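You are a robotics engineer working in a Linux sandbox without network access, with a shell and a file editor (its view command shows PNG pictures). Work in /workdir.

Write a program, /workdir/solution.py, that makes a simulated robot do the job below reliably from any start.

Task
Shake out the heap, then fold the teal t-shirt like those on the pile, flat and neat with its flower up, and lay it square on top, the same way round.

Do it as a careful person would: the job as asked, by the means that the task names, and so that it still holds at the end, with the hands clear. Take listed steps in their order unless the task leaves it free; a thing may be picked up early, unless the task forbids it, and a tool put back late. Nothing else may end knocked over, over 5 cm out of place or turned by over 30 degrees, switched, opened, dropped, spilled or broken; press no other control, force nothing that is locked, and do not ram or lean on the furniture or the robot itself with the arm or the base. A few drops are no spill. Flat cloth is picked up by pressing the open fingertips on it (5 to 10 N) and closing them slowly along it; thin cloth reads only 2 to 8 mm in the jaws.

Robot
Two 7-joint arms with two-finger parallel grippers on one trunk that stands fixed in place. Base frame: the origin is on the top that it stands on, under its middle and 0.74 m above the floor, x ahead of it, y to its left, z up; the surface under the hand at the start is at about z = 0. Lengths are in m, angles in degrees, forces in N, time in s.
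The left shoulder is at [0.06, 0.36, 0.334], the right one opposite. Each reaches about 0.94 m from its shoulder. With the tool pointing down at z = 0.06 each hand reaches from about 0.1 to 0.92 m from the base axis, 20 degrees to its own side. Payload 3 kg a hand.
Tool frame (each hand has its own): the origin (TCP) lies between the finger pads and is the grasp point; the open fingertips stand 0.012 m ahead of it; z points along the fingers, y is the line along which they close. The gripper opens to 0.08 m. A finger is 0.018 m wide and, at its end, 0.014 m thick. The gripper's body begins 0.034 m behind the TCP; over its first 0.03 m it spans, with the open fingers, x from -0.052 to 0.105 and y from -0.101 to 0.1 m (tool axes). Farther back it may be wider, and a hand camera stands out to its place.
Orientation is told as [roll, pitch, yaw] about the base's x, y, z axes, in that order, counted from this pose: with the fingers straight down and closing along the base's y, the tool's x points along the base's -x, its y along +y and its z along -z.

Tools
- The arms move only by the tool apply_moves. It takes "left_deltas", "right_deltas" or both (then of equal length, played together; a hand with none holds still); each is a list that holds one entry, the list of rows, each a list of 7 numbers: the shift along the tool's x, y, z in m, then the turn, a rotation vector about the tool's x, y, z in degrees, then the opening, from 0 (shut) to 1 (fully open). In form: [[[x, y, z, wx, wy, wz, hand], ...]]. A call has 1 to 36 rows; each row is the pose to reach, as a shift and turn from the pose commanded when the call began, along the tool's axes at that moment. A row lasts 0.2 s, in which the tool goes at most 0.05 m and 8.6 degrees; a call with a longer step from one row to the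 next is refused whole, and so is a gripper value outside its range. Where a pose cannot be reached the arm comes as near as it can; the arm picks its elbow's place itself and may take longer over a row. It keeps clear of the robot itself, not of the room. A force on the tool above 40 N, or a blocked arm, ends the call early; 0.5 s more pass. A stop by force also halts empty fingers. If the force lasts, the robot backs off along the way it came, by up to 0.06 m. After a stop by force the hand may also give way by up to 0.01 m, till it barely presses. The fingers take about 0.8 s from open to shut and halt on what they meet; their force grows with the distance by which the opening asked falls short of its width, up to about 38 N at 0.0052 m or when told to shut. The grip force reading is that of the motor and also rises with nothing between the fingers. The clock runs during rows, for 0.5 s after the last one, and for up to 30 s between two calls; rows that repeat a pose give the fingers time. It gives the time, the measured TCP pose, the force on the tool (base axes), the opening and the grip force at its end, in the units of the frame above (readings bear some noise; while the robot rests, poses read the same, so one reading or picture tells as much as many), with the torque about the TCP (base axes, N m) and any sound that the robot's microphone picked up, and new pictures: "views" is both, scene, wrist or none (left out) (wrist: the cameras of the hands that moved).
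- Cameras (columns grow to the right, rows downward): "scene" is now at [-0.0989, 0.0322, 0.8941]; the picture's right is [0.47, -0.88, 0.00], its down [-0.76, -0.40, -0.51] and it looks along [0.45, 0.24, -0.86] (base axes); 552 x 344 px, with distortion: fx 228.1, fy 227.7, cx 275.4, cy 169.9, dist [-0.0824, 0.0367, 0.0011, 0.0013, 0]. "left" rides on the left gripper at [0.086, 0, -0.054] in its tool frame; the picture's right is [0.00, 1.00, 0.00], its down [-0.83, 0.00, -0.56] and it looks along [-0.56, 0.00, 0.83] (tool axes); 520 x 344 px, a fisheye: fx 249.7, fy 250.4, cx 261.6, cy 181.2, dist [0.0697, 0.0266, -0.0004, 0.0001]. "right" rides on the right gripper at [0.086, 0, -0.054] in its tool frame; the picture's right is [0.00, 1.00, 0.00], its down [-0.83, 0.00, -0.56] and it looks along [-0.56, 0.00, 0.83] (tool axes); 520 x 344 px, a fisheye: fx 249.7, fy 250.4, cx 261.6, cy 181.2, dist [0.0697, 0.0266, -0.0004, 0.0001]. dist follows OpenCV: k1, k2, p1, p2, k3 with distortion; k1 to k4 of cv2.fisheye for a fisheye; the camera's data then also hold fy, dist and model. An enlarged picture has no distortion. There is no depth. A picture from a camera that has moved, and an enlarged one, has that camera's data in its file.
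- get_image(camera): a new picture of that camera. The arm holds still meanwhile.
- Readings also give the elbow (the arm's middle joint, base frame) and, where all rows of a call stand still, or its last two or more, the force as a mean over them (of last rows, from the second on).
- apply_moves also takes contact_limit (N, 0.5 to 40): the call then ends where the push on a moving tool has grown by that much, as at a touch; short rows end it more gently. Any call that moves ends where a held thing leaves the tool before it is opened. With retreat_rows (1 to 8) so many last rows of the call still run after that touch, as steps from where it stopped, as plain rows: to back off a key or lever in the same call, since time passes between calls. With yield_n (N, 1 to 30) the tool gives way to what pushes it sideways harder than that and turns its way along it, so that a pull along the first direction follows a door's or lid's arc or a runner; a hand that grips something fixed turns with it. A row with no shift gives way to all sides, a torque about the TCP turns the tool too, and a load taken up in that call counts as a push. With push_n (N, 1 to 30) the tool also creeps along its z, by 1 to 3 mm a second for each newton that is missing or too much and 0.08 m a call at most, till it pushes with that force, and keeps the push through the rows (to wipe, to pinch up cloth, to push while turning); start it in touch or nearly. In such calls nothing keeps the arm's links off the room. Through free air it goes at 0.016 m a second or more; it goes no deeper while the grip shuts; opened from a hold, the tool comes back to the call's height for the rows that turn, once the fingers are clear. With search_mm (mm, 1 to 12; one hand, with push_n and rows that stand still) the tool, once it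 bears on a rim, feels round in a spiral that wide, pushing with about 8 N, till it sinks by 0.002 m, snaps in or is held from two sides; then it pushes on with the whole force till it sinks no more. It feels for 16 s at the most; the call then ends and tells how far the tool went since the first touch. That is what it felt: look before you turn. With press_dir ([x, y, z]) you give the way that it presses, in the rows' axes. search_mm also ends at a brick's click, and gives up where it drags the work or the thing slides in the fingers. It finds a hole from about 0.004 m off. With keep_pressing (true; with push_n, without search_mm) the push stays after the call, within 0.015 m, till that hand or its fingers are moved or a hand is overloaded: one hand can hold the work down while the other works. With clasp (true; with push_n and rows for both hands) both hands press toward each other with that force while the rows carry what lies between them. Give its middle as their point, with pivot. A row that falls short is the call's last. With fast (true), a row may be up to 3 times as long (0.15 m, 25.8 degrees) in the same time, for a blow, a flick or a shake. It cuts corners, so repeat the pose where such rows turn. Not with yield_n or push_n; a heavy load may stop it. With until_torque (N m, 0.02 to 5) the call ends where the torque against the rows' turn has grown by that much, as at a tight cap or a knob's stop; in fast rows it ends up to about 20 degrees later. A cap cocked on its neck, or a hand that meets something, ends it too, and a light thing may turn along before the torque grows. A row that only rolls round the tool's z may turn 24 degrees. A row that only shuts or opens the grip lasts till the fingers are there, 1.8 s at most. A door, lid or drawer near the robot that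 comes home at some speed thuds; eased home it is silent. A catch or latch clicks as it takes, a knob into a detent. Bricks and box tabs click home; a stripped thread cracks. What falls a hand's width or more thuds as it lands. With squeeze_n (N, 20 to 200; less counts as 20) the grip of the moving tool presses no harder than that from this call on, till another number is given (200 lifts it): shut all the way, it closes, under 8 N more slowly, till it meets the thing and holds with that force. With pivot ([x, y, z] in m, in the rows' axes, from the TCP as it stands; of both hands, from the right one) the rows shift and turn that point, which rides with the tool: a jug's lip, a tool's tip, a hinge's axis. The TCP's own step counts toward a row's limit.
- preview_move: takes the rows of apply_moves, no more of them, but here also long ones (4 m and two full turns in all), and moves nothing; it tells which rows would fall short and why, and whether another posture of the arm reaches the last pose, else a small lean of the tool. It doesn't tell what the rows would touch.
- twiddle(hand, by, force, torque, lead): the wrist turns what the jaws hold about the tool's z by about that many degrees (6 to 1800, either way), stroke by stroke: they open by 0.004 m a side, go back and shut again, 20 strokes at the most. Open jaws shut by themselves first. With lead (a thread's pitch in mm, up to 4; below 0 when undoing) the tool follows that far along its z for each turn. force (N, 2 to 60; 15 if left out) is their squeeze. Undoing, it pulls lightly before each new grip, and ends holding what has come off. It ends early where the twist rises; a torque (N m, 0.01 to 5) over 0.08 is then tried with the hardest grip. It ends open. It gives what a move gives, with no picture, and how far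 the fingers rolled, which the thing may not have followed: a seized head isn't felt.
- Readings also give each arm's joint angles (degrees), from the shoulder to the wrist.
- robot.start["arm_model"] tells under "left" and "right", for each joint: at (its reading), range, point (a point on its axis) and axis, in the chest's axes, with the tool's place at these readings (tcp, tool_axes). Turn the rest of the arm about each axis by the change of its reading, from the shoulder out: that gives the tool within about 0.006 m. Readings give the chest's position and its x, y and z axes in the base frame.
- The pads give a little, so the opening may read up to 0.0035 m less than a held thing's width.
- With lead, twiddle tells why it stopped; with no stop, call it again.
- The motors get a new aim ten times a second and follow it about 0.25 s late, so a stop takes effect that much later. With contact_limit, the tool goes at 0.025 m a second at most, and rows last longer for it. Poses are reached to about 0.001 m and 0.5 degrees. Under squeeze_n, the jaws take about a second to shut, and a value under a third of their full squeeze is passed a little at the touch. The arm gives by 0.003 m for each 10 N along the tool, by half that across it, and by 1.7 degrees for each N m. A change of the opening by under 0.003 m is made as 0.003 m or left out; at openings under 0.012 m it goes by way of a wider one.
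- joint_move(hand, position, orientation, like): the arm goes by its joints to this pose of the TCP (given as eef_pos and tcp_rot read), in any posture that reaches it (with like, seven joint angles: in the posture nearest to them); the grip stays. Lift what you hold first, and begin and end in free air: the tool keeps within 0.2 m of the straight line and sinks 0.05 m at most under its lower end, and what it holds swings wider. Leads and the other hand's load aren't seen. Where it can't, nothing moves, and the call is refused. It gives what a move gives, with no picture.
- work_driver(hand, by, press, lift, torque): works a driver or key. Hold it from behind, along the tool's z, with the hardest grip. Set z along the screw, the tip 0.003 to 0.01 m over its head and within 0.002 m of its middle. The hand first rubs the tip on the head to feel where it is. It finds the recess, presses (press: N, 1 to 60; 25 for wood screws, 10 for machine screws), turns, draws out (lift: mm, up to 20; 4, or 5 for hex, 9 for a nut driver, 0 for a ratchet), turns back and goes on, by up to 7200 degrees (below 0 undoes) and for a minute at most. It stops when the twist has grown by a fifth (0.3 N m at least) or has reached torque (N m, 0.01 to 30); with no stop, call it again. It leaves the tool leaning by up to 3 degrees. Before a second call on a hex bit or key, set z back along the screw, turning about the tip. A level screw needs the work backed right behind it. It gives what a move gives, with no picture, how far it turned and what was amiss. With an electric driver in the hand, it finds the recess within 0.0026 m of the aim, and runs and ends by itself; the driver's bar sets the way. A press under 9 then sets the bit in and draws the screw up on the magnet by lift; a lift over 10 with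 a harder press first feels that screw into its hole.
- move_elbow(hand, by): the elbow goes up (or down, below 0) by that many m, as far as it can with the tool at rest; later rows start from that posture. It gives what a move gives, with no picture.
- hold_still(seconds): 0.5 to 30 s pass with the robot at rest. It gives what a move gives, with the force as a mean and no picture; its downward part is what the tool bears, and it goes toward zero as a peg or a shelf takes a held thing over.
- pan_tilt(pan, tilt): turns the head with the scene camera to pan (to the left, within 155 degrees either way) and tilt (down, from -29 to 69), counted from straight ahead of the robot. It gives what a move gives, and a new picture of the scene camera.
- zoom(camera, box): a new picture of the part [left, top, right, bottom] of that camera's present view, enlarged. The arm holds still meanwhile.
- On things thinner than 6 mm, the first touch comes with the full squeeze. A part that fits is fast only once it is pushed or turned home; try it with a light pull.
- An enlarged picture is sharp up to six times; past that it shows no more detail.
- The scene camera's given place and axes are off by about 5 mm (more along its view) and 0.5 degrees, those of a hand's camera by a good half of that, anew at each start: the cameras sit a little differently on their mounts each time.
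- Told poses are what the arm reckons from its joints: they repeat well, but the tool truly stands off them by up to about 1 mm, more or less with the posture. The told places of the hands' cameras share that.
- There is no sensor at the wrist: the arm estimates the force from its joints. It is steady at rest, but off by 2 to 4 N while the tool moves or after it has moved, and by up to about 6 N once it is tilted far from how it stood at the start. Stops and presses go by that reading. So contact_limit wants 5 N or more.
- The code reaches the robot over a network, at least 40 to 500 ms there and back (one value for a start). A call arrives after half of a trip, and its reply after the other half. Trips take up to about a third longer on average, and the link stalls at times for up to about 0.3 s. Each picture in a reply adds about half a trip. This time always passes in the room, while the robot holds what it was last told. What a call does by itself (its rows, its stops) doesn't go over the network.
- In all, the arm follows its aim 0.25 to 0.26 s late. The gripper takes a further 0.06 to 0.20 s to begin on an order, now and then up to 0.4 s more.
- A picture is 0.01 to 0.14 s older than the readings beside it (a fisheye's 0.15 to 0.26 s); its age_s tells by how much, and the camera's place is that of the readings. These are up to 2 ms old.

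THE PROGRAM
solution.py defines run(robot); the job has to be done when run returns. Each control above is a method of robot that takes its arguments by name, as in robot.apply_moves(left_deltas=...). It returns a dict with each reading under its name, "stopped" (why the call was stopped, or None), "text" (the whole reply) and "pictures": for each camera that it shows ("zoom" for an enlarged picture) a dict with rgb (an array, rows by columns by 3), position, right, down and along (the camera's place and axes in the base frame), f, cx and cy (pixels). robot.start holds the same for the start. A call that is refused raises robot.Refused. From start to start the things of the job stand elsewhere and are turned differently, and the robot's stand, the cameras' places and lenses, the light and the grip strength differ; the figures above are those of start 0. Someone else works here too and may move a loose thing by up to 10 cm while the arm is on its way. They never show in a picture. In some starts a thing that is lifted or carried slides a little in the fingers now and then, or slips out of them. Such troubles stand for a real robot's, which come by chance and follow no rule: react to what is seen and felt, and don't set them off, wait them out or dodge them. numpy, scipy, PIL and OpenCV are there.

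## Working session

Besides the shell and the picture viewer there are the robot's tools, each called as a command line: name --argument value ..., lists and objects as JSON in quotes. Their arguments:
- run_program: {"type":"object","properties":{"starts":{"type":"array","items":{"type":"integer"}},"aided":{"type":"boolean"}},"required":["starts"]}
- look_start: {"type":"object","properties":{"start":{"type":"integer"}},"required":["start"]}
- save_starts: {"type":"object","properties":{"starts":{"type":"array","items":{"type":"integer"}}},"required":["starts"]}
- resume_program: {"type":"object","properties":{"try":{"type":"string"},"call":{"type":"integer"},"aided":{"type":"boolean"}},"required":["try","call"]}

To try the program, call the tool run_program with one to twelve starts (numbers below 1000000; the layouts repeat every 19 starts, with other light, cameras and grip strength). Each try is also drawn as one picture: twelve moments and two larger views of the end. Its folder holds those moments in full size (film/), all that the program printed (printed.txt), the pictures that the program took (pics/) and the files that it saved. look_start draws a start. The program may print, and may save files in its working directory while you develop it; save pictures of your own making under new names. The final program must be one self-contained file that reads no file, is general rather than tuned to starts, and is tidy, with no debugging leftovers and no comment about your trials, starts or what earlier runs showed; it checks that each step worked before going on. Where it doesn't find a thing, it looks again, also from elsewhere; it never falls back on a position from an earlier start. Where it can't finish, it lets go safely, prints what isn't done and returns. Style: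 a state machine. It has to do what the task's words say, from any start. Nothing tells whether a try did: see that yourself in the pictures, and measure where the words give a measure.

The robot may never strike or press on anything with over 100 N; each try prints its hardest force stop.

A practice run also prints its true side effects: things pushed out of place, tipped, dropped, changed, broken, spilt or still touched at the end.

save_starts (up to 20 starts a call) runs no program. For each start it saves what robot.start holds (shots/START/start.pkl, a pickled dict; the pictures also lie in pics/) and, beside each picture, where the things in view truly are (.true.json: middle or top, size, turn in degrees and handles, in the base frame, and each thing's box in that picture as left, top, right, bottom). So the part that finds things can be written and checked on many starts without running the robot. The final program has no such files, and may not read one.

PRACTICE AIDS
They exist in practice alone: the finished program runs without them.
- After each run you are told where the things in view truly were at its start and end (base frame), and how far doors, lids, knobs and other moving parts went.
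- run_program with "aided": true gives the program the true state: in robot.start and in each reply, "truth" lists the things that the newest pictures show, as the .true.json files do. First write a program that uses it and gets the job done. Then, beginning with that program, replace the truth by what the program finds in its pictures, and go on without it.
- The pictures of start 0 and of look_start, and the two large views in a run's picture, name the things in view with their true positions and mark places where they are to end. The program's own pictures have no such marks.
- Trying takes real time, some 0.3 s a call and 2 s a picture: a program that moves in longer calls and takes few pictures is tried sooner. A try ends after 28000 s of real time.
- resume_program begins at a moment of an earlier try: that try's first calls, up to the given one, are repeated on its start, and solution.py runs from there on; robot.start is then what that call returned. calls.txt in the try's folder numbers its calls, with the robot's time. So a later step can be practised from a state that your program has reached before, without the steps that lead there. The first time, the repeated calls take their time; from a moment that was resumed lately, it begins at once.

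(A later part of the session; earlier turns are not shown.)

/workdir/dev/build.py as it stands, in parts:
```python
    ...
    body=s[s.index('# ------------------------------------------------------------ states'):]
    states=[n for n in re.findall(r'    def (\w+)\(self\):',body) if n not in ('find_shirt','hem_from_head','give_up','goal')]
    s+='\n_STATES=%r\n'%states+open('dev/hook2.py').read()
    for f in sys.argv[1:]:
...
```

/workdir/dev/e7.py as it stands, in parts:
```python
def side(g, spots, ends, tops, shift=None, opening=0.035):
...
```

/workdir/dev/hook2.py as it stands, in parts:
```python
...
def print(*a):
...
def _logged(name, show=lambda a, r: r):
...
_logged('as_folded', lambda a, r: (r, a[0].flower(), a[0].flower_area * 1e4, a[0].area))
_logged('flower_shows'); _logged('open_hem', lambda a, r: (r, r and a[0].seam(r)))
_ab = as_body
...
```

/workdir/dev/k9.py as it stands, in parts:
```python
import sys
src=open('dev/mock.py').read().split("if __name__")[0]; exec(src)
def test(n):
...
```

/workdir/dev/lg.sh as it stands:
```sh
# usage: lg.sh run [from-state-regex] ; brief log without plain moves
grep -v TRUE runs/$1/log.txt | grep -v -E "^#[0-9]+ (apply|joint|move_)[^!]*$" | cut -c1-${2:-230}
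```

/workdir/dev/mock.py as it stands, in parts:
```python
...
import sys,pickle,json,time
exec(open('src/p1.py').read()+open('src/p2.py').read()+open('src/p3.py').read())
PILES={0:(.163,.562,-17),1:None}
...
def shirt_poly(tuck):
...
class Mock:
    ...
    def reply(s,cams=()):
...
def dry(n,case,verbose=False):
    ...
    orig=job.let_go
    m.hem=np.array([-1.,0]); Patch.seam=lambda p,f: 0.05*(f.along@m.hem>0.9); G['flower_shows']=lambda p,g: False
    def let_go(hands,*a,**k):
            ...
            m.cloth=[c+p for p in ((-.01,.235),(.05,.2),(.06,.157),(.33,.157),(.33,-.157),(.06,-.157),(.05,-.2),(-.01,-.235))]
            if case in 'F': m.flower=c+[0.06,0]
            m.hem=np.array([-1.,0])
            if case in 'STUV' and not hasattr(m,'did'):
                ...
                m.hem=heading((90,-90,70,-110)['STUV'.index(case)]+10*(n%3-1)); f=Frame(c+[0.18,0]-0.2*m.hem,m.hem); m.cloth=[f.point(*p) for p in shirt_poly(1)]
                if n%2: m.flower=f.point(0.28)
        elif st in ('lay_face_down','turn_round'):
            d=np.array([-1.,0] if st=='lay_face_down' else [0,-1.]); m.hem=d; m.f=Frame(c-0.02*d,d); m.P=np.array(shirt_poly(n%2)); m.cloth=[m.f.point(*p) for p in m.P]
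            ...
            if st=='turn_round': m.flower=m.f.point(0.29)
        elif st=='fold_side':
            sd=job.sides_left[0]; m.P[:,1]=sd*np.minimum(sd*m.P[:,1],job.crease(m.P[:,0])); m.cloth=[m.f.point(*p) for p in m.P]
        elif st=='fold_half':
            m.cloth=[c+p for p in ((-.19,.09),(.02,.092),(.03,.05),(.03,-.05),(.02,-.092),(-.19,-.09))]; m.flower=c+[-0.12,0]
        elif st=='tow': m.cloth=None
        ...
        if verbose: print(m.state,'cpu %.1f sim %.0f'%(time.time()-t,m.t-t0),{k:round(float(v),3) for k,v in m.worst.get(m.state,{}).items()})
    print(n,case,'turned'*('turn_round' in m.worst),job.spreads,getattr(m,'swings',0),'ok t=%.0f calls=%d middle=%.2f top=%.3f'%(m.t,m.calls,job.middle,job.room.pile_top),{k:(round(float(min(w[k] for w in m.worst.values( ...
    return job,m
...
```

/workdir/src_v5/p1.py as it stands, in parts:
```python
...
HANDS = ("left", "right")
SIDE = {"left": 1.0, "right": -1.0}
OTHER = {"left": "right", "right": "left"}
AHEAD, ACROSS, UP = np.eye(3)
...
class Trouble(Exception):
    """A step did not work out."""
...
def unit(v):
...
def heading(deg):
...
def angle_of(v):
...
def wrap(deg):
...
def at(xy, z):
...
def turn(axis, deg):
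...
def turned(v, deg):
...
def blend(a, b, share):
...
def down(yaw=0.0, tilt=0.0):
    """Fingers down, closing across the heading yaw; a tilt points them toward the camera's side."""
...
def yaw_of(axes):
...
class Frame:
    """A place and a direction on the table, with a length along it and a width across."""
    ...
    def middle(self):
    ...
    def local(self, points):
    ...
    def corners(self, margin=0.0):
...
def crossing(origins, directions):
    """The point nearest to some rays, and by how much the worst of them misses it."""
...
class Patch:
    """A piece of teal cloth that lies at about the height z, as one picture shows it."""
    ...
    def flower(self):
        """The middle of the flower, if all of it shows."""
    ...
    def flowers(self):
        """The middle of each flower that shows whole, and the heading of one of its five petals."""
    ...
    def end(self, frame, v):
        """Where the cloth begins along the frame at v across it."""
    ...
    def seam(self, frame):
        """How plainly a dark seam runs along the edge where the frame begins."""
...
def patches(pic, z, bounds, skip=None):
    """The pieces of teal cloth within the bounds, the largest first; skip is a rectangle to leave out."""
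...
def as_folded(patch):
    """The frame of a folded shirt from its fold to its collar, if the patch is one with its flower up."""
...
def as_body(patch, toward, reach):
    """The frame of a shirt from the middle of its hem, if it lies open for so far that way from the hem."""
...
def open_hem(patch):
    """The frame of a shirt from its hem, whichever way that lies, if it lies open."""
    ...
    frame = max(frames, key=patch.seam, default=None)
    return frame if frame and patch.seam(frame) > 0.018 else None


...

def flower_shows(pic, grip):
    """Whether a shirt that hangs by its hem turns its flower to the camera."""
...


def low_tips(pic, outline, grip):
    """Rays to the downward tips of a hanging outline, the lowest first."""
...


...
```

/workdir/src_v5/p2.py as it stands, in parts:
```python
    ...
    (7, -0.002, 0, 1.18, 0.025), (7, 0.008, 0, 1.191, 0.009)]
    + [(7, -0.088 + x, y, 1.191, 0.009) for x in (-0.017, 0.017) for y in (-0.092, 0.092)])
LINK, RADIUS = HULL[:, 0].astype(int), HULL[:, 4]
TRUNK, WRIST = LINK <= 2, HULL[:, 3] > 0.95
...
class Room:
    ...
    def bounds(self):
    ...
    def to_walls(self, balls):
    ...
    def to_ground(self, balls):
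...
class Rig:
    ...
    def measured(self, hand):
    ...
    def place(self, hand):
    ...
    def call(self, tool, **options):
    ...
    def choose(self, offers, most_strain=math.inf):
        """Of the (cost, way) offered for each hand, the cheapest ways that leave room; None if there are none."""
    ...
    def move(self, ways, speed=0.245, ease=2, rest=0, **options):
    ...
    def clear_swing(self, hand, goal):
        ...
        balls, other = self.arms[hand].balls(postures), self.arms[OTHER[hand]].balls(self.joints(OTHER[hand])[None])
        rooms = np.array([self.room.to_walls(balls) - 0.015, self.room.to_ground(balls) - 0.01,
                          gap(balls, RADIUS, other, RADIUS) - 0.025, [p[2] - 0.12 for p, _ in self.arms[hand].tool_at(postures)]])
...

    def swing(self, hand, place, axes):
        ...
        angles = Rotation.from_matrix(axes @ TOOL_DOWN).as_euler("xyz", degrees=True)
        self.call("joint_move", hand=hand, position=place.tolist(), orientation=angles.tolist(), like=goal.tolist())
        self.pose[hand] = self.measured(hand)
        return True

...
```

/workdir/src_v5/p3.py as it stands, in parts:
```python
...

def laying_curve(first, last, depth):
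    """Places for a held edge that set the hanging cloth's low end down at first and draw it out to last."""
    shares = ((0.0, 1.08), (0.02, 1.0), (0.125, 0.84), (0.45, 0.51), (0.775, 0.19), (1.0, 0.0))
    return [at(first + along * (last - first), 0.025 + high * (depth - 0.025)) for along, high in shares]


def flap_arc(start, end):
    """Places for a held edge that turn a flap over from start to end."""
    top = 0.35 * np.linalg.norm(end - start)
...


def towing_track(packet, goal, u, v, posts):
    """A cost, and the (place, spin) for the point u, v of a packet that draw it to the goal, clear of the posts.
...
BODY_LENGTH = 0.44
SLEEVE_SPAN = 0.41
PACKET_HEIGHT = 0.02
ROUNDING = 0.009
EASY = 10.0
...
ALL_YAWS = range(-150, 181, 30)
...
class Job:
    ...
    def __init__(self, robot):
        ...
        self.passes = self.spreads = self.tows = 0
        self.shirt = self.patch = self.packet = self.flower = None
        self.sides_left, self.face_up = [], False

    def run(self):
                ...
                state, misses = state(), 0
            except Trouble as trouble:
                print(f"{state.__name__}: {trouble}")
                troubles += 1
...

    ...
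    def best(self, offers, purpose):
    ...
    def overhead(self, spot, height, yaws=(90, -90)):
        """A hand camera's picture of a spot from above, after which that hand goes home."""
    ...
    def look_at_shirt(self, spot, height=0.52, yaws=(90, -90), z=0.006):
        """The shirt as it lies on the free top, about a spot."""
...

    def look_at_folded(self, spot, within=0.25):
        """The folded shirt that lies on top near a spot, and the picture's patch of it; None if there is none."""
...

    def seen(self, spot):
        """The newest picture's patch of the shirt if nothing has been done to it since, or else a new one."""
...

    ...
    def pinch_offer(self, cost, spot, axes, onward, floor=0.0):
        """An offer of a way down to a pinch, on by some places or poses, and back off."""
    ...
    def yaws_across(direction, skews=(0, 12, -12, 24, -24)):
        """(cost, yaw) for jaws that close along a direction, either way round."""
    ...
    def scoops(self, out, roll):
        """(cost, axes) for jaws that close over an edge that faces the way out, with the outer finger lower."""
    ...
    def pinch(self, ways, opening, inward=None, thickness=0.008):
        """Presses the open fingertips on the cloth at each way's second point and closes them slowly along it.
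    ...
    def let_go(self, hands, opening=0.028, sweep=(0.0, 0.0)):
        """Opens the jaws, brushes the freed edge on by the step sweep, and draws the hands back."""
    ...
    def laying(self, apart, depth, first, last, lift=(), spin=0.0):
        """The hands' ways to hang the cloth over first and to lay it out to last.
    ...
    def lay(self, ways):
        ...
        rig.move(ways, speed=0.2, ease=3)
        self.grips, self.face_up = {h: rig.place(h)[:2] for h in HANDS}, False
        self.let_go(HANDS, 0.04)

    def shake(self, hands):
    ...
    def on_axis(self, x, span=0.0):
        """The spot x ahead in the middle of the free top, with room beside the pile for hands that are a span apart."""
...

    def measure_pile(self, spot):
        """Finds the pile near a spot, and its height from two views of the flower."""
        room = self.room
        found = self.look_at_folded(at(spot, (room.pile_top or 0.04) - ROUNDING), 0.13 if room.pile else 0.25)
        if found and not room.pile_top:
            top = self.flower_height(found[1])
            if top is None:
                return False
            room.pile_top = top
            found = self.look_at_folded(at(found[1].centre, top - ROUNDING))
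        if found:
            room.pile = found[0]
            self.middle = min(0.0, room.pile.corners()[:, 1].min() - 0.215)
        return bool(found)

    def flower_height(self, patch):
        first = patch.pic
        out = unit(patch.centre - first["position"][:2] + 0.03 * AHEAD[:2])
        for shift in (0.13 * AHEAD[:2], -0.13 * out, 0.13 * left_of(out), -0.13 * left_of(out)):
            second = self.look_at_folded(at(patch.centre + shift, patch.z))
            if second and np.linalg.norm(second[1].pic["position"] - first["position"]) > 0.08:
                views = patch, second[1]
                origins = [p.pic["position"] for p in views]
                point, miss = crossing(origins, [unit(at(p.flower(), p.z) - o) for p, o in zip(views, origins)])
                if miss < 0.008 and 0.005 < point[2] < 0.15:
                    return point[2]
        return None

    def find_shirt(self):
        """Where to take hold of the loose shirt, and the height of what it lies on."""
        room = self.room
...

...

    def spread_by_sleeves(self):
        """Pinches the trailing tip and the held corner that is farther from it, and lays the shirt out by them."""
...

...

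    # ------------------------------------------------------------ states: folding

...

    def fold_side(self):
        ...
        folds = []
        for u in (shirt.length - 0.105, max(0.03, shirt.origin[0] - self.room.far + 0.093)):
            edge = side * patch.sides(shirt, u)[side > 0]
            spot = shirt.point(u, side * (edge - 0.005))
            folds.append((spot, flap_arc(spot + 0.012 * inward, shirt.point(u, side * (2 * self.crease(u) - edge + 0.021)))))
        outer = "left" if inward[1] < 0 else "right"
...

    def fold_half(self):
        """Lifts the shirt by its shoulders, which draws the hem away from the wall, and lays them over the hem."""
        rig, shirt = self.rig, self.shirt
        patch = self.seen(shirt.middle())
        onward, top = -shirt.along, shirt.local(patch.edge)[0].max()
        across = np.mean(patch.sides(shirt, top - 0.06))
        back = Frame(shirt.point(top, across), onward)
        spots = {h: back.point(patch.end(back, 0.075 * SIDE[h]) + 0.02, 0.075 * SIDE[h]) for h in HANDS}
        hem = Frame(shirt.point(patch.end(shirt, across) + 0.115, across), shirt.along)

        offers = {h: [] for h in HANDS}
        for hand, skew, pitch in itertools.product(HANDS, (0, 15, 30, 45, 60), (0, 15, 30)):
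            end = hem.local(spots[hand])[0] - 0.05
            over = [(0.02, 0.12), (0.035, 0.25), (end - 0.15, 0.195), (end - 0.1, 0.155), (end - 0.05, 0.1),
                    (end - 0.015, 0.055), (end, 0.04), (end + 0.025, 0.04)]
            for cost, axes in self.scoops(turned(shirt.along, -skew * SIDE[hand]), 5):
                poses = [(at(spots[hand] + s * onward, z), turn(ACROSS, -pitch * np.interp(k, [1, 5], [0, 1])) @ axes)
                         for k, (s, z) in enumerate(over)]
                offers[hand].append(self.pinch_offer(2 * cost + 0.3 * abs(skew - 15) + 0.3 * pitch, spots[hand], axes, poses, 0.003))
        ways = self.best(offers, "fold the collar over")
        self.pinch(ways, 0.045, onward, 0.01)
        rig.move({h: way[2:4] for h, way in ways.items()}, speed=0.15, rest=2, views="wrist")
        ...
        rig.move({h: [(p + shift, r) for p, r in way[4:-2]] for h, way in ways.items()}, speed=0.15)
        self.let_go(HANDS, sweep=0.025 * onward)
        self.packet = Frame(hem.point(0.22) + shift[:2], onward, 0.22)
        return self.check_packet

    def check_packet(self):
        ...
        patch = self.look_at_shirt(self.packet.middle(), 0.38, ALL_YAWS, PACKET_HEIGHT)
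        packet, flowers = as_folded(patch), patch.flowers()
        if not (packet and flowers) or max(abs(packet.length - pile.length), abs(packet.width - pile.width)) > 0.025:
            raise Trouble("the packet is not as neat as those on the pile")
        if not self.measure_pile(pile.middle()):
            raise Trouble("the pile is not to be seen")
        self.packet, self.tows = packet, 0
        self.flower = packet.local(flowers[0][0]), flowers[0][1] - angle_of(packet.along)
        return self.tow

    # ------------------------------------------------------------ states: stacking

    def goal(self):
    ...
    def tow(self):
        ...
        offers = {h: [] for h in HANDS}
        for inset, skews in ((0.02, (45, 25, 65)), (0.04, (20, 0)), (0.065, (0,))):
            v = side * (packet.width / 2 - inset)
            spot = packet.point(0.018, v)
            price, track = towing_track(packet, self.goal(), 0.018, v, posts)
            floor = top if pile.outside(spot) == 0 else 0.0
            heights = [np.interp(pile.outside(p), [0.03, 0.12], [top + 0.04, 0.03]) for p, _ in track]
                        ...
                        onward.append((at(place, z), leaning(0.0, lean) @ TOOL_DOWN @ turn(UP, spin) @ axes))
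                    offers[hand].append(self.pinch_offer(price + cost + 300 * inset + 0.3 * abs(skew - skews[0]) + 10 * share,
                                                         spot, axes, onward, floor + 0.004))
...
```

View /workdir/pics/m.png

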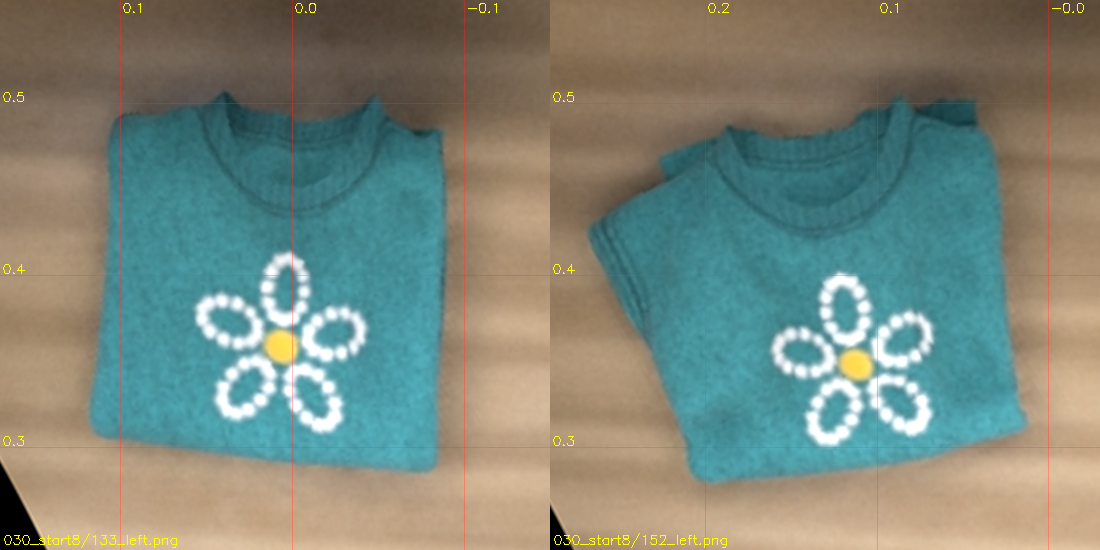

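```bash
cd /workdir; for s in 2 15; do sh dev/lg.sh 028_start$s 220 | grep -A3 "STATE fold_half"; done; P=runs/028_start; python3 dev/tc.py ${P}15/pics/169_left.png:0.38,0,0.006,0.25 ${P}15/pics/191_right.png:0.38,0,0.012,0.25 ${P}15/pics/204_right.png:0.38,0,0.018,0.15 ${P}2/pics/118_left.png:0.48,0,0.012,0.25 ${P}7/pics/231_right.png:0.48,-0.19,0.012,0.25 ${P}7/pics/205_right.png:0.48,-0.19,0.012,0.25; cat dev/t_hem.py
```

```text
STATE fold_half after call 95 wall 1479
   pinch {'left': [[0.297, 0.058, 0.018], -103.423, [0.142, 0.232, -0.962]], 'right': [[0.304, -0.092, 0.019], -58.423, [-0.318, 0.635, -0.704]]}
   let_go {'left': [[0.536, 0.064, 0.04], -103.423, [0.142, 0.232, -0.962]], 'right': [[0.54, -0.086, 0.04], -56.801, [-0.125, 0.635, -0.763]]}
STATE check_packet after call 103 wall 1763
STATE fold_half after call 160 wall 3231
   pinch {'left': [[0.212, 0.065, 0.018], -103.21, [0.141, 0.233, -0.962]], 'right': [[0.215, -0.085, 0.019], -58.21, [-0.32, 0.633, -0.704]]}
   let_go {'left': [[0.429, 0.071, 0.04], -103.21, [0.141, 0.233, -0.962]], 'right': [[0.433, -0.078, 0.04], -52.734, [0.075, 0.633, -0.77]]}
STATE check_packet after call 168 wall 3370
import sys,glob,json; sys.path.insert(0,'dev')
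from cam import load
exec(open('src/p1.py').read()+open('src/p2.py').read())
def stitch(patch, frame):
    green = patch.pic["rgb"][..., 1].astype(np.float32)
    vs, us = np.arange(-0.1, 0.101, 0.004), np.arange(0.002, 0.04, 0.002)
    ends = np.array([patch.end(frame, v) for v in vs])
    ends = np.polyval(np.polyfit(vs, ends, 4), vs)
    points = frame.point((ends[:, None] + us)[..., None], vs[:, None, None])
    pix = project(patch.pic, np.insert(points, 2, patch.z, axis=-1)).astype(np.float32)
    prof = np.log(cv2.remap(green, pix[..., 0], pix[..., 1], cv2.INTER_LINEAR) + 4)
    parts = np.array([p.mean(0) for p in np.array_split(prof, 5)])
    dips = np.minimum(parts[:, :-4], parts[:, 4:]) - parts[:, 2:-2]
    return np.median(dips[:, :9].max(1)), us[2:-2][dips[:, :9].argmax(1)]
ims=[]
for r in sorted(glob.glob('runs/00[456]_*')+glob.glob('runs/019*')+glob.glob('runs/012*')):
    for f in sorted(glob.glob(f'{r}/pics/*_left.png')+glob.glob(f'{r}/pics/*_right.png')):
        p=load(f)
        if not(p['along'][2]<-0.75 and p['position'][2]>0.40 and int(f.split('/')[-1][:3])>40): continue
        for k in ('position','right','down','along'): p[k]=np.array(p[k])
        found=patches(p,0.006,Room(0.75,0.84).bounds())
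        if not found or found[0].area<0.05: continue
        pa=found[0]; out=[]
        im=np.ascontiguousarray(p['rgb'][...,::-1])
        for a in range(0,360,30):
            fr=as_body(pa,heading(a),0.16)
            if fr is not None and all(abs(wrap(angle_of(fr.along)-o[0]))>25 for o in out):
                s,d=stitch(pa,fr)
                out.append((round(angle_of(fr.along)),round(float(s),3),np.round(d*1000).tolist()))
                u,v=project(p,at(fr.origin,0.006)).astype(int); cv2.putText(im,'%.0f'%(s*1000),(u-10,v),0,.5,(0,255,255),1)
        print(f[5:],out)
        c=project(p,at(pa.centre,0)).astype(int); x,y=np.clip(c[0]-150,0,220),np.clip(c[1]-150,0,44)
        im=im[y:y+300,x:x+300].copy(); cv2.putText(im,f[5:].replace('_start',':').replace('pics/','')[:-4],(2,12),0,.4,(0,255,255),1); ims.append(cv2.resize(im,(240,240)))
while len(ims)%8: ims.append(ims[0]*0)
cv2.imwrite('pics/m.png',np.vstack([np.hstack(ims[i:i+8]) for i in range(0,len(ims),8)]))
```

View /workdir/pics/m.png

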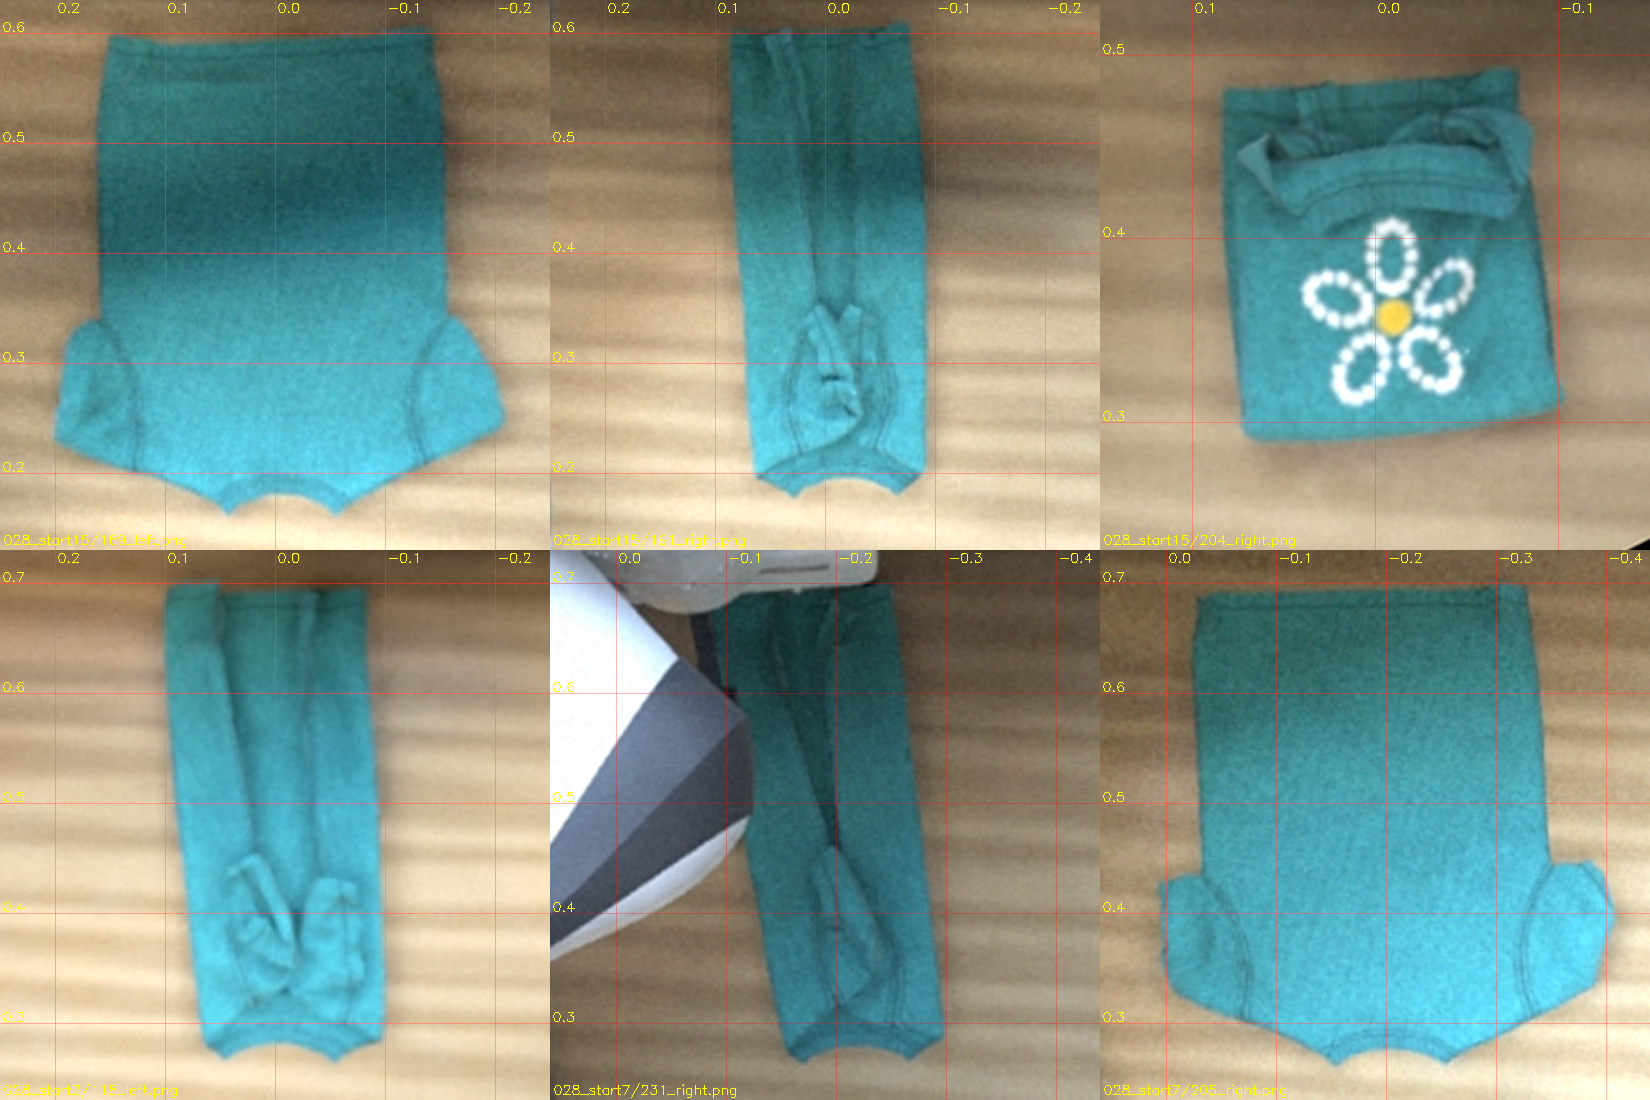

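```bash
cd /workdir; python3 - <<'E'
import re
def sub(f,a,b,n=1):
    s=open(f).read(); assert s.count(a)>=1,(f,a[:60]); assert n!=1 or s.count(a)==1,(f,a[:60],s.count(a)); open(f,'w').write(s.replace(a,b))
def between(f,a,b,new):
    s=open(f).read(); i=s.index(a); j=s.index(b,i); open(f,'w').write(s[:i]+new+s[j:])
p1,p2,p3='src/p1.py','src/p2.py','src/p3.py'
between(p1,'def flower_shows','def low_tips','')
sub(p1,'patch.seam(frame) > 0.018','patch.seam(frame) > 0.028')
sub(p2,"    + [(7, -0.088 + x, y, 1.191, 0.009) for x in (-0.017, 0.017) for y in (-0.092, 0.092)])",
"    + [(7, -0.088 + x, y, 1.191, 0.009) for x in (-0.017, 0.017) for y in (-0.092, 0.092)]\n    + [(7, -0.12, y, 1.178, 0.02) for y in (-0.02, 0.02)])")
sub(p2,"rooms = np.array([self.room.to_walls(balls) - 0.015, self.room.to_ground(balls) - 0.01,","rooms = np.array([self.room.to_walls(balls) - 0.03, self.room.to_ground(balls) - 0.01,")
sub(p2,"""        self.call("joint_move", hand=hand, position=place.tolist(), orientation=angles.tolist(), like=goal.tolist())
        self.pose[hand] = self.measured(hand)
""","""        reply = self.call("joint_move", hand=hand, position=place.tolist(), orientation=angles.tolist(), like=goal.tolist())
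        self.pose[hand] = self.measured(hand)
        if reply["stopped"]:
            raise Trouble(f"a swing was stopped ({reply['stopped']})")
""")
between(p3,'def laying_curve','def flap_arc','''def laying_curve(first, last, depth):
    """Places for a held edge that set the hanging cloth's low end down at first and draw it out toward last."""
    shares = ((0.0, 1.08), (0.02, 1.0), (0.125, 0.84), (0.45, 0.51), (0.775, 0.19), (1.0, 0.0))
    stretch = max(1.0, depth / np.linalg.norm(last - first))
    return [at(first + min(1.0, stretch * along) * (last - first), 0.025 + high * (depth - 0.025)) for along, high in shares]


''')
sub(p3,"PACKET_HEIGHT = 0.02\n","PACKET_HEIGHT = 0.021\n")
sub(p3,"""        self.shirt = self.patch = self.packet = self.flower = None
        self.sides_left, self.face_up = [], False
""","""        self.shirt = self.patch = self.packet = self.flower = self.chest = None
        self.sides_left = []
""")
sub(p3,"except Trouble as trouble:\n                print(f\"{state.__name__}","except (Trouble, ValueError, IndexError, cv2.error) as trouble:\n                print(f\"{state.__name__}")
sub(p3,"self.grips, self.face_up = {h: rig.place(h)[:2] for h in HANDS}, False","self.grips = {h: rig.place(h)[:2] for h in HANDS}")
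between(p3,'    def measure_pile','    def find_shirt','''    def measure_pile(self, spot):
        """Finds the pile near a spot, and how many shirts high it is."""
        room = self.room
        found = self.look_at_folded(at(spot, (room.pile_top or 2 * PACKET_HEIGHT) - ROUNDING), 0.13 if room.pile else 0.25)
        if found is None:
            return False
        top = room.pile_top or PACKET_HEIGHT * round(self.flower_height(found) / PACKET_HEIGHT)
        patch = Patch(found.pic, found.outline, top - ROUNDING)
        pile = as_folded(patch)
        if top <= 0 or pile is None:
            return False
        room.pile, room.pile_top = pile, top
        self.chest = pile.length - pile.local(patch.flower())[0]
        self.middle = min(0.0, pile.corners()[:, 1].min() - 0.215)
        return True

    def flower_height(self, first):
        """The height of a patch's flower, by a second picture from well to one side; 0 if there is none."""
        for shift in ((0.17, 0.0), (0.1, -0.14), (0.22, 0.0), (0.0, -0.17)):
            pic = self.overhead(at(first.flower() + shift, first.z), 0.36, ALL_YAWS)
            for second in patches(pic, first.z, self.room.bounds()):
                if second.flowers() and np.linalg.norm(second.flower() - first.flower()) < 0.05:
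                    origins = [p.pic["position"] for p in (first, second)]
                    sights = [unit(at(p.flower(), p.z) - o) for p, o in zip((first, second), origins)]
                    point, miss = crossing(origins, sights)
                    if miss < 0.008 and sights[0] @ sights[1] < math.cos(math.radians(18)):
                        return point[2]
        return 0.0

''')
between(p3,'    def look_at_folded','    def seen','''    def look_at_folded(self, spot, within):
        """The patch of the folded shirt that lies on top near a spot; None if there is none."""
        for height in (0.34, 0.44):
            for patch in patches(self.overhead(spot, height, ALL_YAWS), spot[2], self.room.bounds()):
                if np.linalg.norm(patch.centre - spot[:2]) < within and as_folded(patch):
                    return patch
        return None

''')
between(p3,'    def spread_by_sleeves','    # ------------------------------------------------------------ states: folding','''    def lay_anew(self, spots, span, depth, first, last, spin=0.0):
        """Pinches the shirt at two spots, hangs it by them, turns it by spin and lays it out from first to last."""
        lift = [{h: at(spots[h], 0.1) for h in HANDS}, self.pair(self.on_axis(min(0.43, self.room.far - 0.27)), (span - 0.04) * ACROSS[:2], 0.33)]
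        if spin:
            lift += [self.pair(self.hang_place(0.0)[:2], span * heading(90 + spin * share), depth + 0.07) for share in (0.33, 0.67)]
        attitudes = self.attitudes([(0.15 * abs(yaw + spin / 3), yaw) for yaw in range(-90, 91, 30)])
        self.pinch(self.best({h: [self.pinch_offer(cost, spots[h], axes, [p[h] for p in lift[:2]]) for cost, axes in attitudes]
                              for h in HANDS}, "pinch the sleeves"), 0.04)
        hang, lay = self.laying(span * heading(90 + spin), depth, first, last, lift, spin)
        self.rig.move(hang, speed=0.3, ease=4, rest=3)
        self.lay(lay)

    def spread_by_sleeves(self):
        """Pinches the trailing tip and the held corner that is farther from it, and lays the shirt out by them."""
        patch = self.seen(self.on_axis(self.grips["left"][0] + 0.14))
        tip = patch.edge[np.argmax(patch.edge[:, 0])]
        keeper = max(HANDS, key=lambda h: np.linalg.norm(self.grips[h] - tip))
        held = patch.edge[np.argmax(patch.edge[:, 1] * SIDE[keeper] - 0.5 * np.abs(patch.edge[:, 0] - self.grips[keeper][0]))]
        spots = {h: p + 0.025 * patch.inward(p) for h, p in ((keeper, held), (OTHER[keeper], tip))}
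        span = min(SLEEVE_SPAN, np.linalg.norm(spots["left"] - spots["right"]) + 0.05)
        first = min(0.62, self.room.far - 0.1)
        self.lay_anew(spots, span, 0.35, self.on_axis(first, span), self.on_axis(max(0.22, first - 0.36), span))
        return self.examine

    def spread_by_hem(self):
        """Hangs the shirt by its hem, shakes it and lays it down away from the robot, the same side up."""
        rig, patch = self.rig, self.seen(self.shirt.point(0.2))
        shirt = self.shirt = as_body(patch, self.shirt.along, 0.16) or open_hem(patch)
        self.spreads += 1
        if shirt is None or self.spreads > 9:
            raise Trouble("the shirt does not come to lie flat")
        ways = self.ways_by_hem(*(shirt.point(patch.end(shirt, edge + inward) + 0.018, edge + inward)
                                  for edge, inward in zip(patch.sides(shirt, 0.03), (0.028, -0.028))))
        if ways is None:
            self.patch = patch
            return self.spread_by_sleeves
        self.pinch(ways, 0.04)
        rig.move({h: way[2:-1] for h, way in ways.items()}, ease=3)
        self.shake(HANDS)
        last = self.on_axis(np.clip(self.room.far - 0.085, 0.57, 0.68))
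        hang, lay = self.laying((rig.place("left") - rig.place("right"))[:2], BODY_LENGTH - 0.015, last - 0.42 * AHEAD[:2], last)
        rig.move(hang, ease=4, rest=2)
        self.lay(lay)
        self.shirt = Frame(last, -AHEAD[:2])
        return self.check_flat

    def ways_by_hem(self, left, right):
        """The hands' ways to pinch the hem at two spots and to hang it across before the robot, or None."""
        shirt, spots, apart, top = self.shirt, {"left": left, "right": right}, left - right, self.hang_place(0.0)[:2]
        spin = wrap(90.0 - angle_of(apart))
        if abs(spin) > 120:
            return None
        lift = []
        for k, (centre, z) in enumerate(((shirt.point(0.07), 0.11), (shirt.point(0.16), 0.33), (top, 0.48), (top, 0.54))):
            step = turned(apart, spin * k / 3)
            lift.append(self.pair((min(centre[0], self.room.far - 0.16 - abs(step[0]) / 2), centre[1]), step, z))
        offers = {h: [] for h in HANDS}
        for hand, (cost, axes) in itertools.product(HANDS, self.attitudes(self.yaws_across(apart, (0, 15, -15, 35, -35, 60, -60)))):
            yaw = yaw_of(axes) + spin
            if abs(yaw) < 135:
                poses = [(places[hand], blend(axes, down(np.clip(yaw, -75, 75)), k / 3)) for k, places in enumerate(lift)]
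                offers[hand].append(self.pinch_offer(cost + max(0.0, abs(yaw) - 75), spots[hand], axes, poses))
        return self.rig.choose(offers)

    def check_flat(self):
        """Checks that the shirt lies face down at its full length, with the collar in the middle."""
        patch = self.patch = self.look_at_shirt(self.shirt.point(0.2))
        shirt = as_body(patch, self.shirt.along, 0.2)
        if patch.flower_area > 0.0015:
            return self.turn_over
        if shirt is None:
            return self.spread_by_shoulders
        us, vs = shirt.local(patch.edge)
        neck = vs[us > shirt.length - 0.025]
        neck = (neck.min() + neck.max()) / 2
        shoulders = np.ptp(patch.sides(shirt, shirt.length - 0.08))
        if patch.flower_area > 0.0003 or shirt.length < BODY_LENGTH - 0.025 or abs(neck) > 0.03 or shoulders < 0.28:
            return self.spread_by_shoulders
        shirt.along = unit(shirt.point(shirt.length, neck) - shirt.origin)
        self.shirt, self.sides_left = shirt, [1.0, -1.0]
        return self.fold_side

    def shoulders(self):
        """The spots where the hands take the shirt that lies with its hem away from the robot, and their span."""
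        patch = self.seen(self.shirt.point(0.2))
        us, vs = self.shirt.local(patch.edge)
        tips = {h: patch.edge[np.argmax(np.where(np.abs(vs) < 0.19, us - SIDE[h] * vs, -1))] for h in HANDS}
        spots = {h: tip + 0.025 * patch.inward(tip) for h, tip in tips.items()}
        return spots, np.linalg.norm(spots["left"] - spots["right"])

    def spread_by_shoulders(self):
        """Lets the hem hang free and lays the shirt out again."""
        first = min(0.63, self.room.far - 0.09)
        self.lay_anew(*self.shoulders(), 0.38, self.on_axis(first), self.on_axis(max(0.22, first - 0.4)))
        return self.examine

    def turn_over(self):
        """Lays the shirt on its face, across the top, where its hem can be taken from the other side."""
        last = self.on_axis(min(0.42, self.room.far - 0.31)) + 0.16 * ACROSS[:2]
        first = last - 0.3 * ACROSS[:2]
        self.lay_anew(*self.shoulders(), 0.38, first, last, 90.0)
        self.shirt = Frame(first, ACROSS[:2])
        self.patch = self.look_at_shirt(self.shirt.point(0.17), yaws=ALL_YAWS)
        return self.spread_by_hem

''')
sub(p3,"""        for u in (shirt.length - 0.105, max(0.03, shirt.origin[0] - self.room.far + 0.093)):""","""        for u, short in ((shirt.length - 0.105, 0.038), (max(0.03, shirt.origin[0] - self.room.far + 0.093), 0.021)):""")
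sub(p3,"- edge + 0.021)))))","- edge + short)))))")
between(p3,'    def fold_half','        ways = self.best(offers, "fold the collar over")','''    def fold_half(self):
        """Lifts the shirt by its shoulders, which draws the hem away from the wall, and lays them over the hem."""
        rig, shirt = self.rig, self.shirt
        patch = self.seen(shirt.middle())
        onward, top = -shirt.along, shirt.local(patch.edge)[0].max()
        right, left = patch.sides(shirt, top - 0.05)
        across, half = (left + right) / 2, (left - right) / 2 - 0.016
        back = Frame(shirt.point(top, across), onward)
        spots = {h: back.point(patch.end(back, half * SIDE[h]) + 0.012, half * SIDE[h]) for h in HANDS}
        hem = Frame(shirt.point(patch.end(shirt, across) + 0.125, np.mean(patch.sides(shirt, 0.17))), shirt.along)
        overhang = np.clip(2 * self.room.pile.length + 0.024 - top + patch.end(shirt, across), 0.018, 0.035)
        over = ((-0.15, 0.195), (-0.1, 0.155), (-0.05, 0.1), (-0.015, 0.052), (0.0, 0.036), (0.04, 0.036))
        offers = {h: [] for h in HANDS}
        for hand, skew, pitch in itertools.product(HANDS, (0, 15, 30, 45, 60), (-20, 0, 15, 30)):
            places = [at(spots[hand] + s * onward, z) for s, z in ((0.02, 0.12), (0.035, 0.255))]
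            places += [at(hem.point(0.047 - overhang - s, -half * SIDE[hand]), z) for s, z in over]
            for cost, axes in self.scoops(turned(shirt.along, -skew * SIDE[hand]), 5):
                poses = [(p, turn(ACROSS, -pitch * np.interp(k, [1, 5], [0, 1])) @ axes) for k, p in enumerate(places)]
                offers[hand].append(self.pinch_offer(2 * cost + 0.3 * abs(skew - 15) + 0.4 * pitch, spots[hand], axes, poses, 0.003))
''')
sub(p3,"self.pinch(ways, 0.045, onward, 0.01)","self.pinch(ways, 0.038, onward, 0.01)")
sub(p3,"self.let_go(HANDS, sweep=0.025 * onward)","self.let_go(HANDS, sweep=0.04 * onward)")
sub(p3,"self.packet = Frame(hem.point(0.22) + shift[:2], onward, 0.22)","self.packet = Frame(hem.point(0.2) + shift[:2], onward, 0.22)")
between(p3,'        packet, flowers = as_folded(patch), patch.flowers()','        if not self.measure_pile(pile.middle()):\n            raise','''        packet, flowers = as_folded(patch), patch.flowers()
        if not (packet and flowers):
            raise Trouble("the packet is not square")
        if max(abs(packet.length - pile.length - 0.005), abs(packet.width - pile.width - 0.005)) > 0.018:
            raise Trouble("the packet is not of the pile's size")
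        if abs(packet.length - packet.local(flowers[0][0])[0] - self.chest) > 0.015:
            raise Trouble("the collar does not lie flat")
        sides = np.array([patch.sides(packet, u) for u in np.arange(0.02, packet.length - 0.035, 0.01)])
        if ((sides - np.median(sides, 0)) * [-1, 1]).max() > 0.012:
            raise Trouble("something sticks out of the packet")
''')
sub(p3,"""        for inset, skews in ((0.02, (45, 25, 65)), (0.04, (20, 0)), (0.065, (0,))):
            v = side * (packet.width / 2 - inset)
            spot = packet.point(0.018, v)
            price, track = towing_track(packet, self.goal(), 0.018, v, posts)
""","""        for u, inset, skews in ((0.018, 0.02, (45, 25, 65)), (0.03, 0.015, (90, 70, 110)), (0.05, 0.015, (90, 70, 110)), (0.07, 0.015, (90, 110))):
            v = side * (packet.width / 2 - inset)
            spot = packet.point(u, v)
            price, track = towing_track(packet, self.goal(), u, v, posts)
""")
sub(p3,"price + cost + 300 * inset +","price + cost + 400 * u +")
# mock
m='dev/mock.py'
sub(m,"m.hem=np.array([-1.,0]); Patch.seam=lambda p,f: 0.05*(f.along@m.hem>0.9); G['flower_shows']=lambda p,g: False","m.hem=np.array([-1.,0]); Patch.seam=lambda p,f: 0.05*(f.along@m.hem>0.9); m.up=case=='F'")
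sub(m,"            if case in 'F': m.flower=c+[0.06,0]\n","")
sub(m,"                if n%2: m.flower=f.point(0.28)\n","")
between(m,"        elif st in ('lay_face_down','turn_round'):","        elif st=='fold_side':","""        elif st=='spread_by_hem':
            d=np.array([-1.,0]); m.hem=d; m.f=Frame(c-0.025*d,d); m.P=np.array(shirt_poly(n%2)); m.cloth=[m.f.point(*p) for p in m.P]
            if case=='R' and not hasattr(m,'did'): m.did=1; m.f=Frame(c-0.025*d,d); m.cloth=[m.f.point(min(p[0],0.37),p[1]*0.94) for p in m.P]
            if m.up: m.flower=m.f.point(0.29)
        elif st in ('turn_over','spread_by_shoulders'):
            d=np.array([-1.,0]) if st!='turn_over' else np.array([0,1.])*np.sign((R-L)[0]); m.hem=d; m.up=False
            k=0.33 if st!='turn_over' else 0.28
            f=Frame(c-k*d,d); m.cloth=[f.point(min(p[0],k+0.02),p[1]) for p in shirt_poly(1)]
""")
sub(m,"'turned'*('turn_round' in m.worst)","'turned'*('turn_over' in m.worst)")
sub(m,"m.cloth=[c+p for p in ((-.19,.09),(.02,.092),(.03,.05),(.03,-.05),(.02,-.092),(-.19,-.09))]; m.flower=c+[-0.12,0]","m.cloth=[c+p for p in ((-.175,.09),(.03,.092),(.045,.05),(.045,-.05),(.03,-.092),(-.175,-.09))]; m.flower=c+[-0.095,0]")
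sub('dev/hook2.py',"_logged('flower_shows'); ","")
sub('dev/build.py',"'give_up','goal')","'give_up','goal','shoulders')")
E
OMP_NUM_THREADS=1 python3 dev/mock.py Fv 7 2>&1 | cut -c1-250
```

```text
survey cpu 0.9 sim 15 {'miss': -0.001, 'arms': 0.098, 'wall': 0.016, 'gnd': 0.275, 'q6': 9.0, 'own': 0.175}
grab cpu 0.8 sim 13 {'miss': -0.002, 'arms': 0.048, 'wall': 0.053, 'gnd': 0.089, 'q6': 9.0, 'own': 0.183}
hang cpu 0.1 sim 6 {'miss': -0.001, 'arms': 0.054, 'wall': 0.053, 'gnd': 0.106, 'q6': 9.0, 'own': 0.255}
take_lowest cpu 0.2 sim 7 {'miss': -0.001, 'arms': 0.136, 'wall': 0.055, 'gnd': 0.284, 'q6': 9.0, 'own': 0.192}
pass_over cpu 0.1 sim 7 {'miss': -0.001, 'arms': 0.158, 'wall': 0.053, 'gnd': 0.313, 'q6': 9.0, 'own': 0.194}
take_lowest cpu 0.2 sim 6 {'miss': -0.001, 'arms': 0.136, 'wall': 0.053, 'gnd': 0.213, 'q6': 9.0, 'own': 0.192}
   elbow left spread_by_corners
   release spread_by_corners [('left', [0.29, -0.023, 0.029], 78, 24), ('right', [0.29, -0.503, 0.032], -76, 30)]
spread_by_corners cpu 0.9 sim 17 {'miss': -0.002, 'arms': 0.211, 'wall': 0.051, 'gnd': 0.029, 'q6': 9.0, 'own': 0.14}
examine cpu 0.5 sim 10 {'miss': -0.001, 'arms': 0.171, 'wall': 0.051, 'gnd': 0.359, 'q6': 9.0, 'own': 0.215}
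   release spread_by_sleeves [('left', [0.26, -0.023, 0.025], 0, 0), ('right', [0.26, -0.433, 0.028], -4, 42)]
spread_by_sleeves cpu 1.2 sim 18 {'miss': -0.001, 'arms': 0.16, 'wall': 0.053, 'gnd': 0.015, 'q6': 9.0, 'own': 0.095}
examine cpu 0.2 sim 5 {'miss': -0.001, 'arms': 0.16, 'wall': 0.051, 'gnd': 0.359, 'q6': 9.0, 'own': 0.2}
   elbow left spread_by_hem
   elbow right spread_by_hem
   release spread_by_hem [('left', [0.655, -0.058, 0.025], 0, 26), ('right', [0.655, -0.317, 0.033], 6, 35)]
spread_by_hem cpu 1.2 sim 30 {'miss': -0.002, 'arms': 0.047, 'wall': 0.026, 'gnd': 0.017, 'q6': 9.0, 'own': 0.136}
check_flat cpu 0.2 sim 5 {'miss': -0.0, 'arms': 0.179, 'wall': 0.026, 'gnd': 0.359, 'q6': 9.0, 'own': 0.213}
   why unreachable 74
   why left ok 20 / 119 best 0.047 cost 21.0 {'wall': (0.047, 7), 'own': (0.166, 31), 'mast': (0.074, 29), 'gnd': (0.072, 29)} of 32 [ 0.43  -0.052  0.33 ]
   why unreachable 0
   why right ok 82 / 119 best 0.06 cost 29.48528137418407 {'wall': (0.06, 26), 'own': (0.108, 0), 'mast': (0.341, 0), 'gnd': (0.083, 29)} of 32 [ 0.43  -0.323  0.33 ]
   why arms [0.156, 0.154, 0.151, 0.135, 0.12, 0.106, 0.094, 0.083, 0.093, 0.111, 0.134, 0.127, 0.125, 0.11, 0.075, 0.045, 0.018, -0.011, -0.001, 0.014, 0.028, 0.05, 0.065, 0.076, 0.081, 0.085, 0.085, 0.085, 0.085, 0.085, 0.091, 0.099] (np.int64(17),
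   why unreachable 61
   why left ok 35 / 119 best 0.048 cost 27.0 {'wall': (0.048, 7), 'own': (0.174, 25), 'mast': (0.066, 28), 'gnd': (0.064, 28)} of 31 [ 0.43  -0.052  0.33 ]
   why unreachable 0
   why right ok 82 / 119 best 0.06 cost 29.48528137418407 {'wall': (0.06, 25), 'own': (0.108, 0), 'mast': (0.341, 0), 'gnd': (0.083, 28)} of 31 [ 0.43  -0.323  0.33 ]
   why arms [0.156, 0.154, 0.151, 0.135, 0.12, 0.106, 0.094, 0.083, 0.093, 0.111, 0.134, 0.127, 0.125, 0.11, 0.071, 0.037, 0.01, 0.019, 0.032, 0.042, 0.058, 0.071, 0.078, 0.083, 0.085, 0.085, 0.085, 0.085, 0.085, 0.091, 0.099] (np.int64(17), np.int64
   release turn_over [('left', [0.264, -0.028, 0.026], 59, 24), ('right', [0.576, -0.028, 0.029], 36, 19)]
Traceback (most recent call last):
  File "/workdir/dev/mock.py", line 157, in <module>
    for case in sys.argv[1].replace('v',''): dry(n,case,'v' in sys.argv[1])
                                             ~~~^^^^^^^^^^^^^^^^^^^^^^^^^^^
  File "/workdir/dev/mock.py", line 147, in dry
    try: state=state()
               ~~~~~^^
  File "<string>", line 1348, in turn_over
  File "<string>", line 1258, in lay_anew
  File "<string>", line 1028, in lay
  File "/workdir/dev/mock.py", line 142, in let_go
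    orig(hands,*a,**k)
    ~~~~^^^^^^^^^^^^^^
TypeError: __main__.Job.let_go() argument after ** must be a mapping, not float
```

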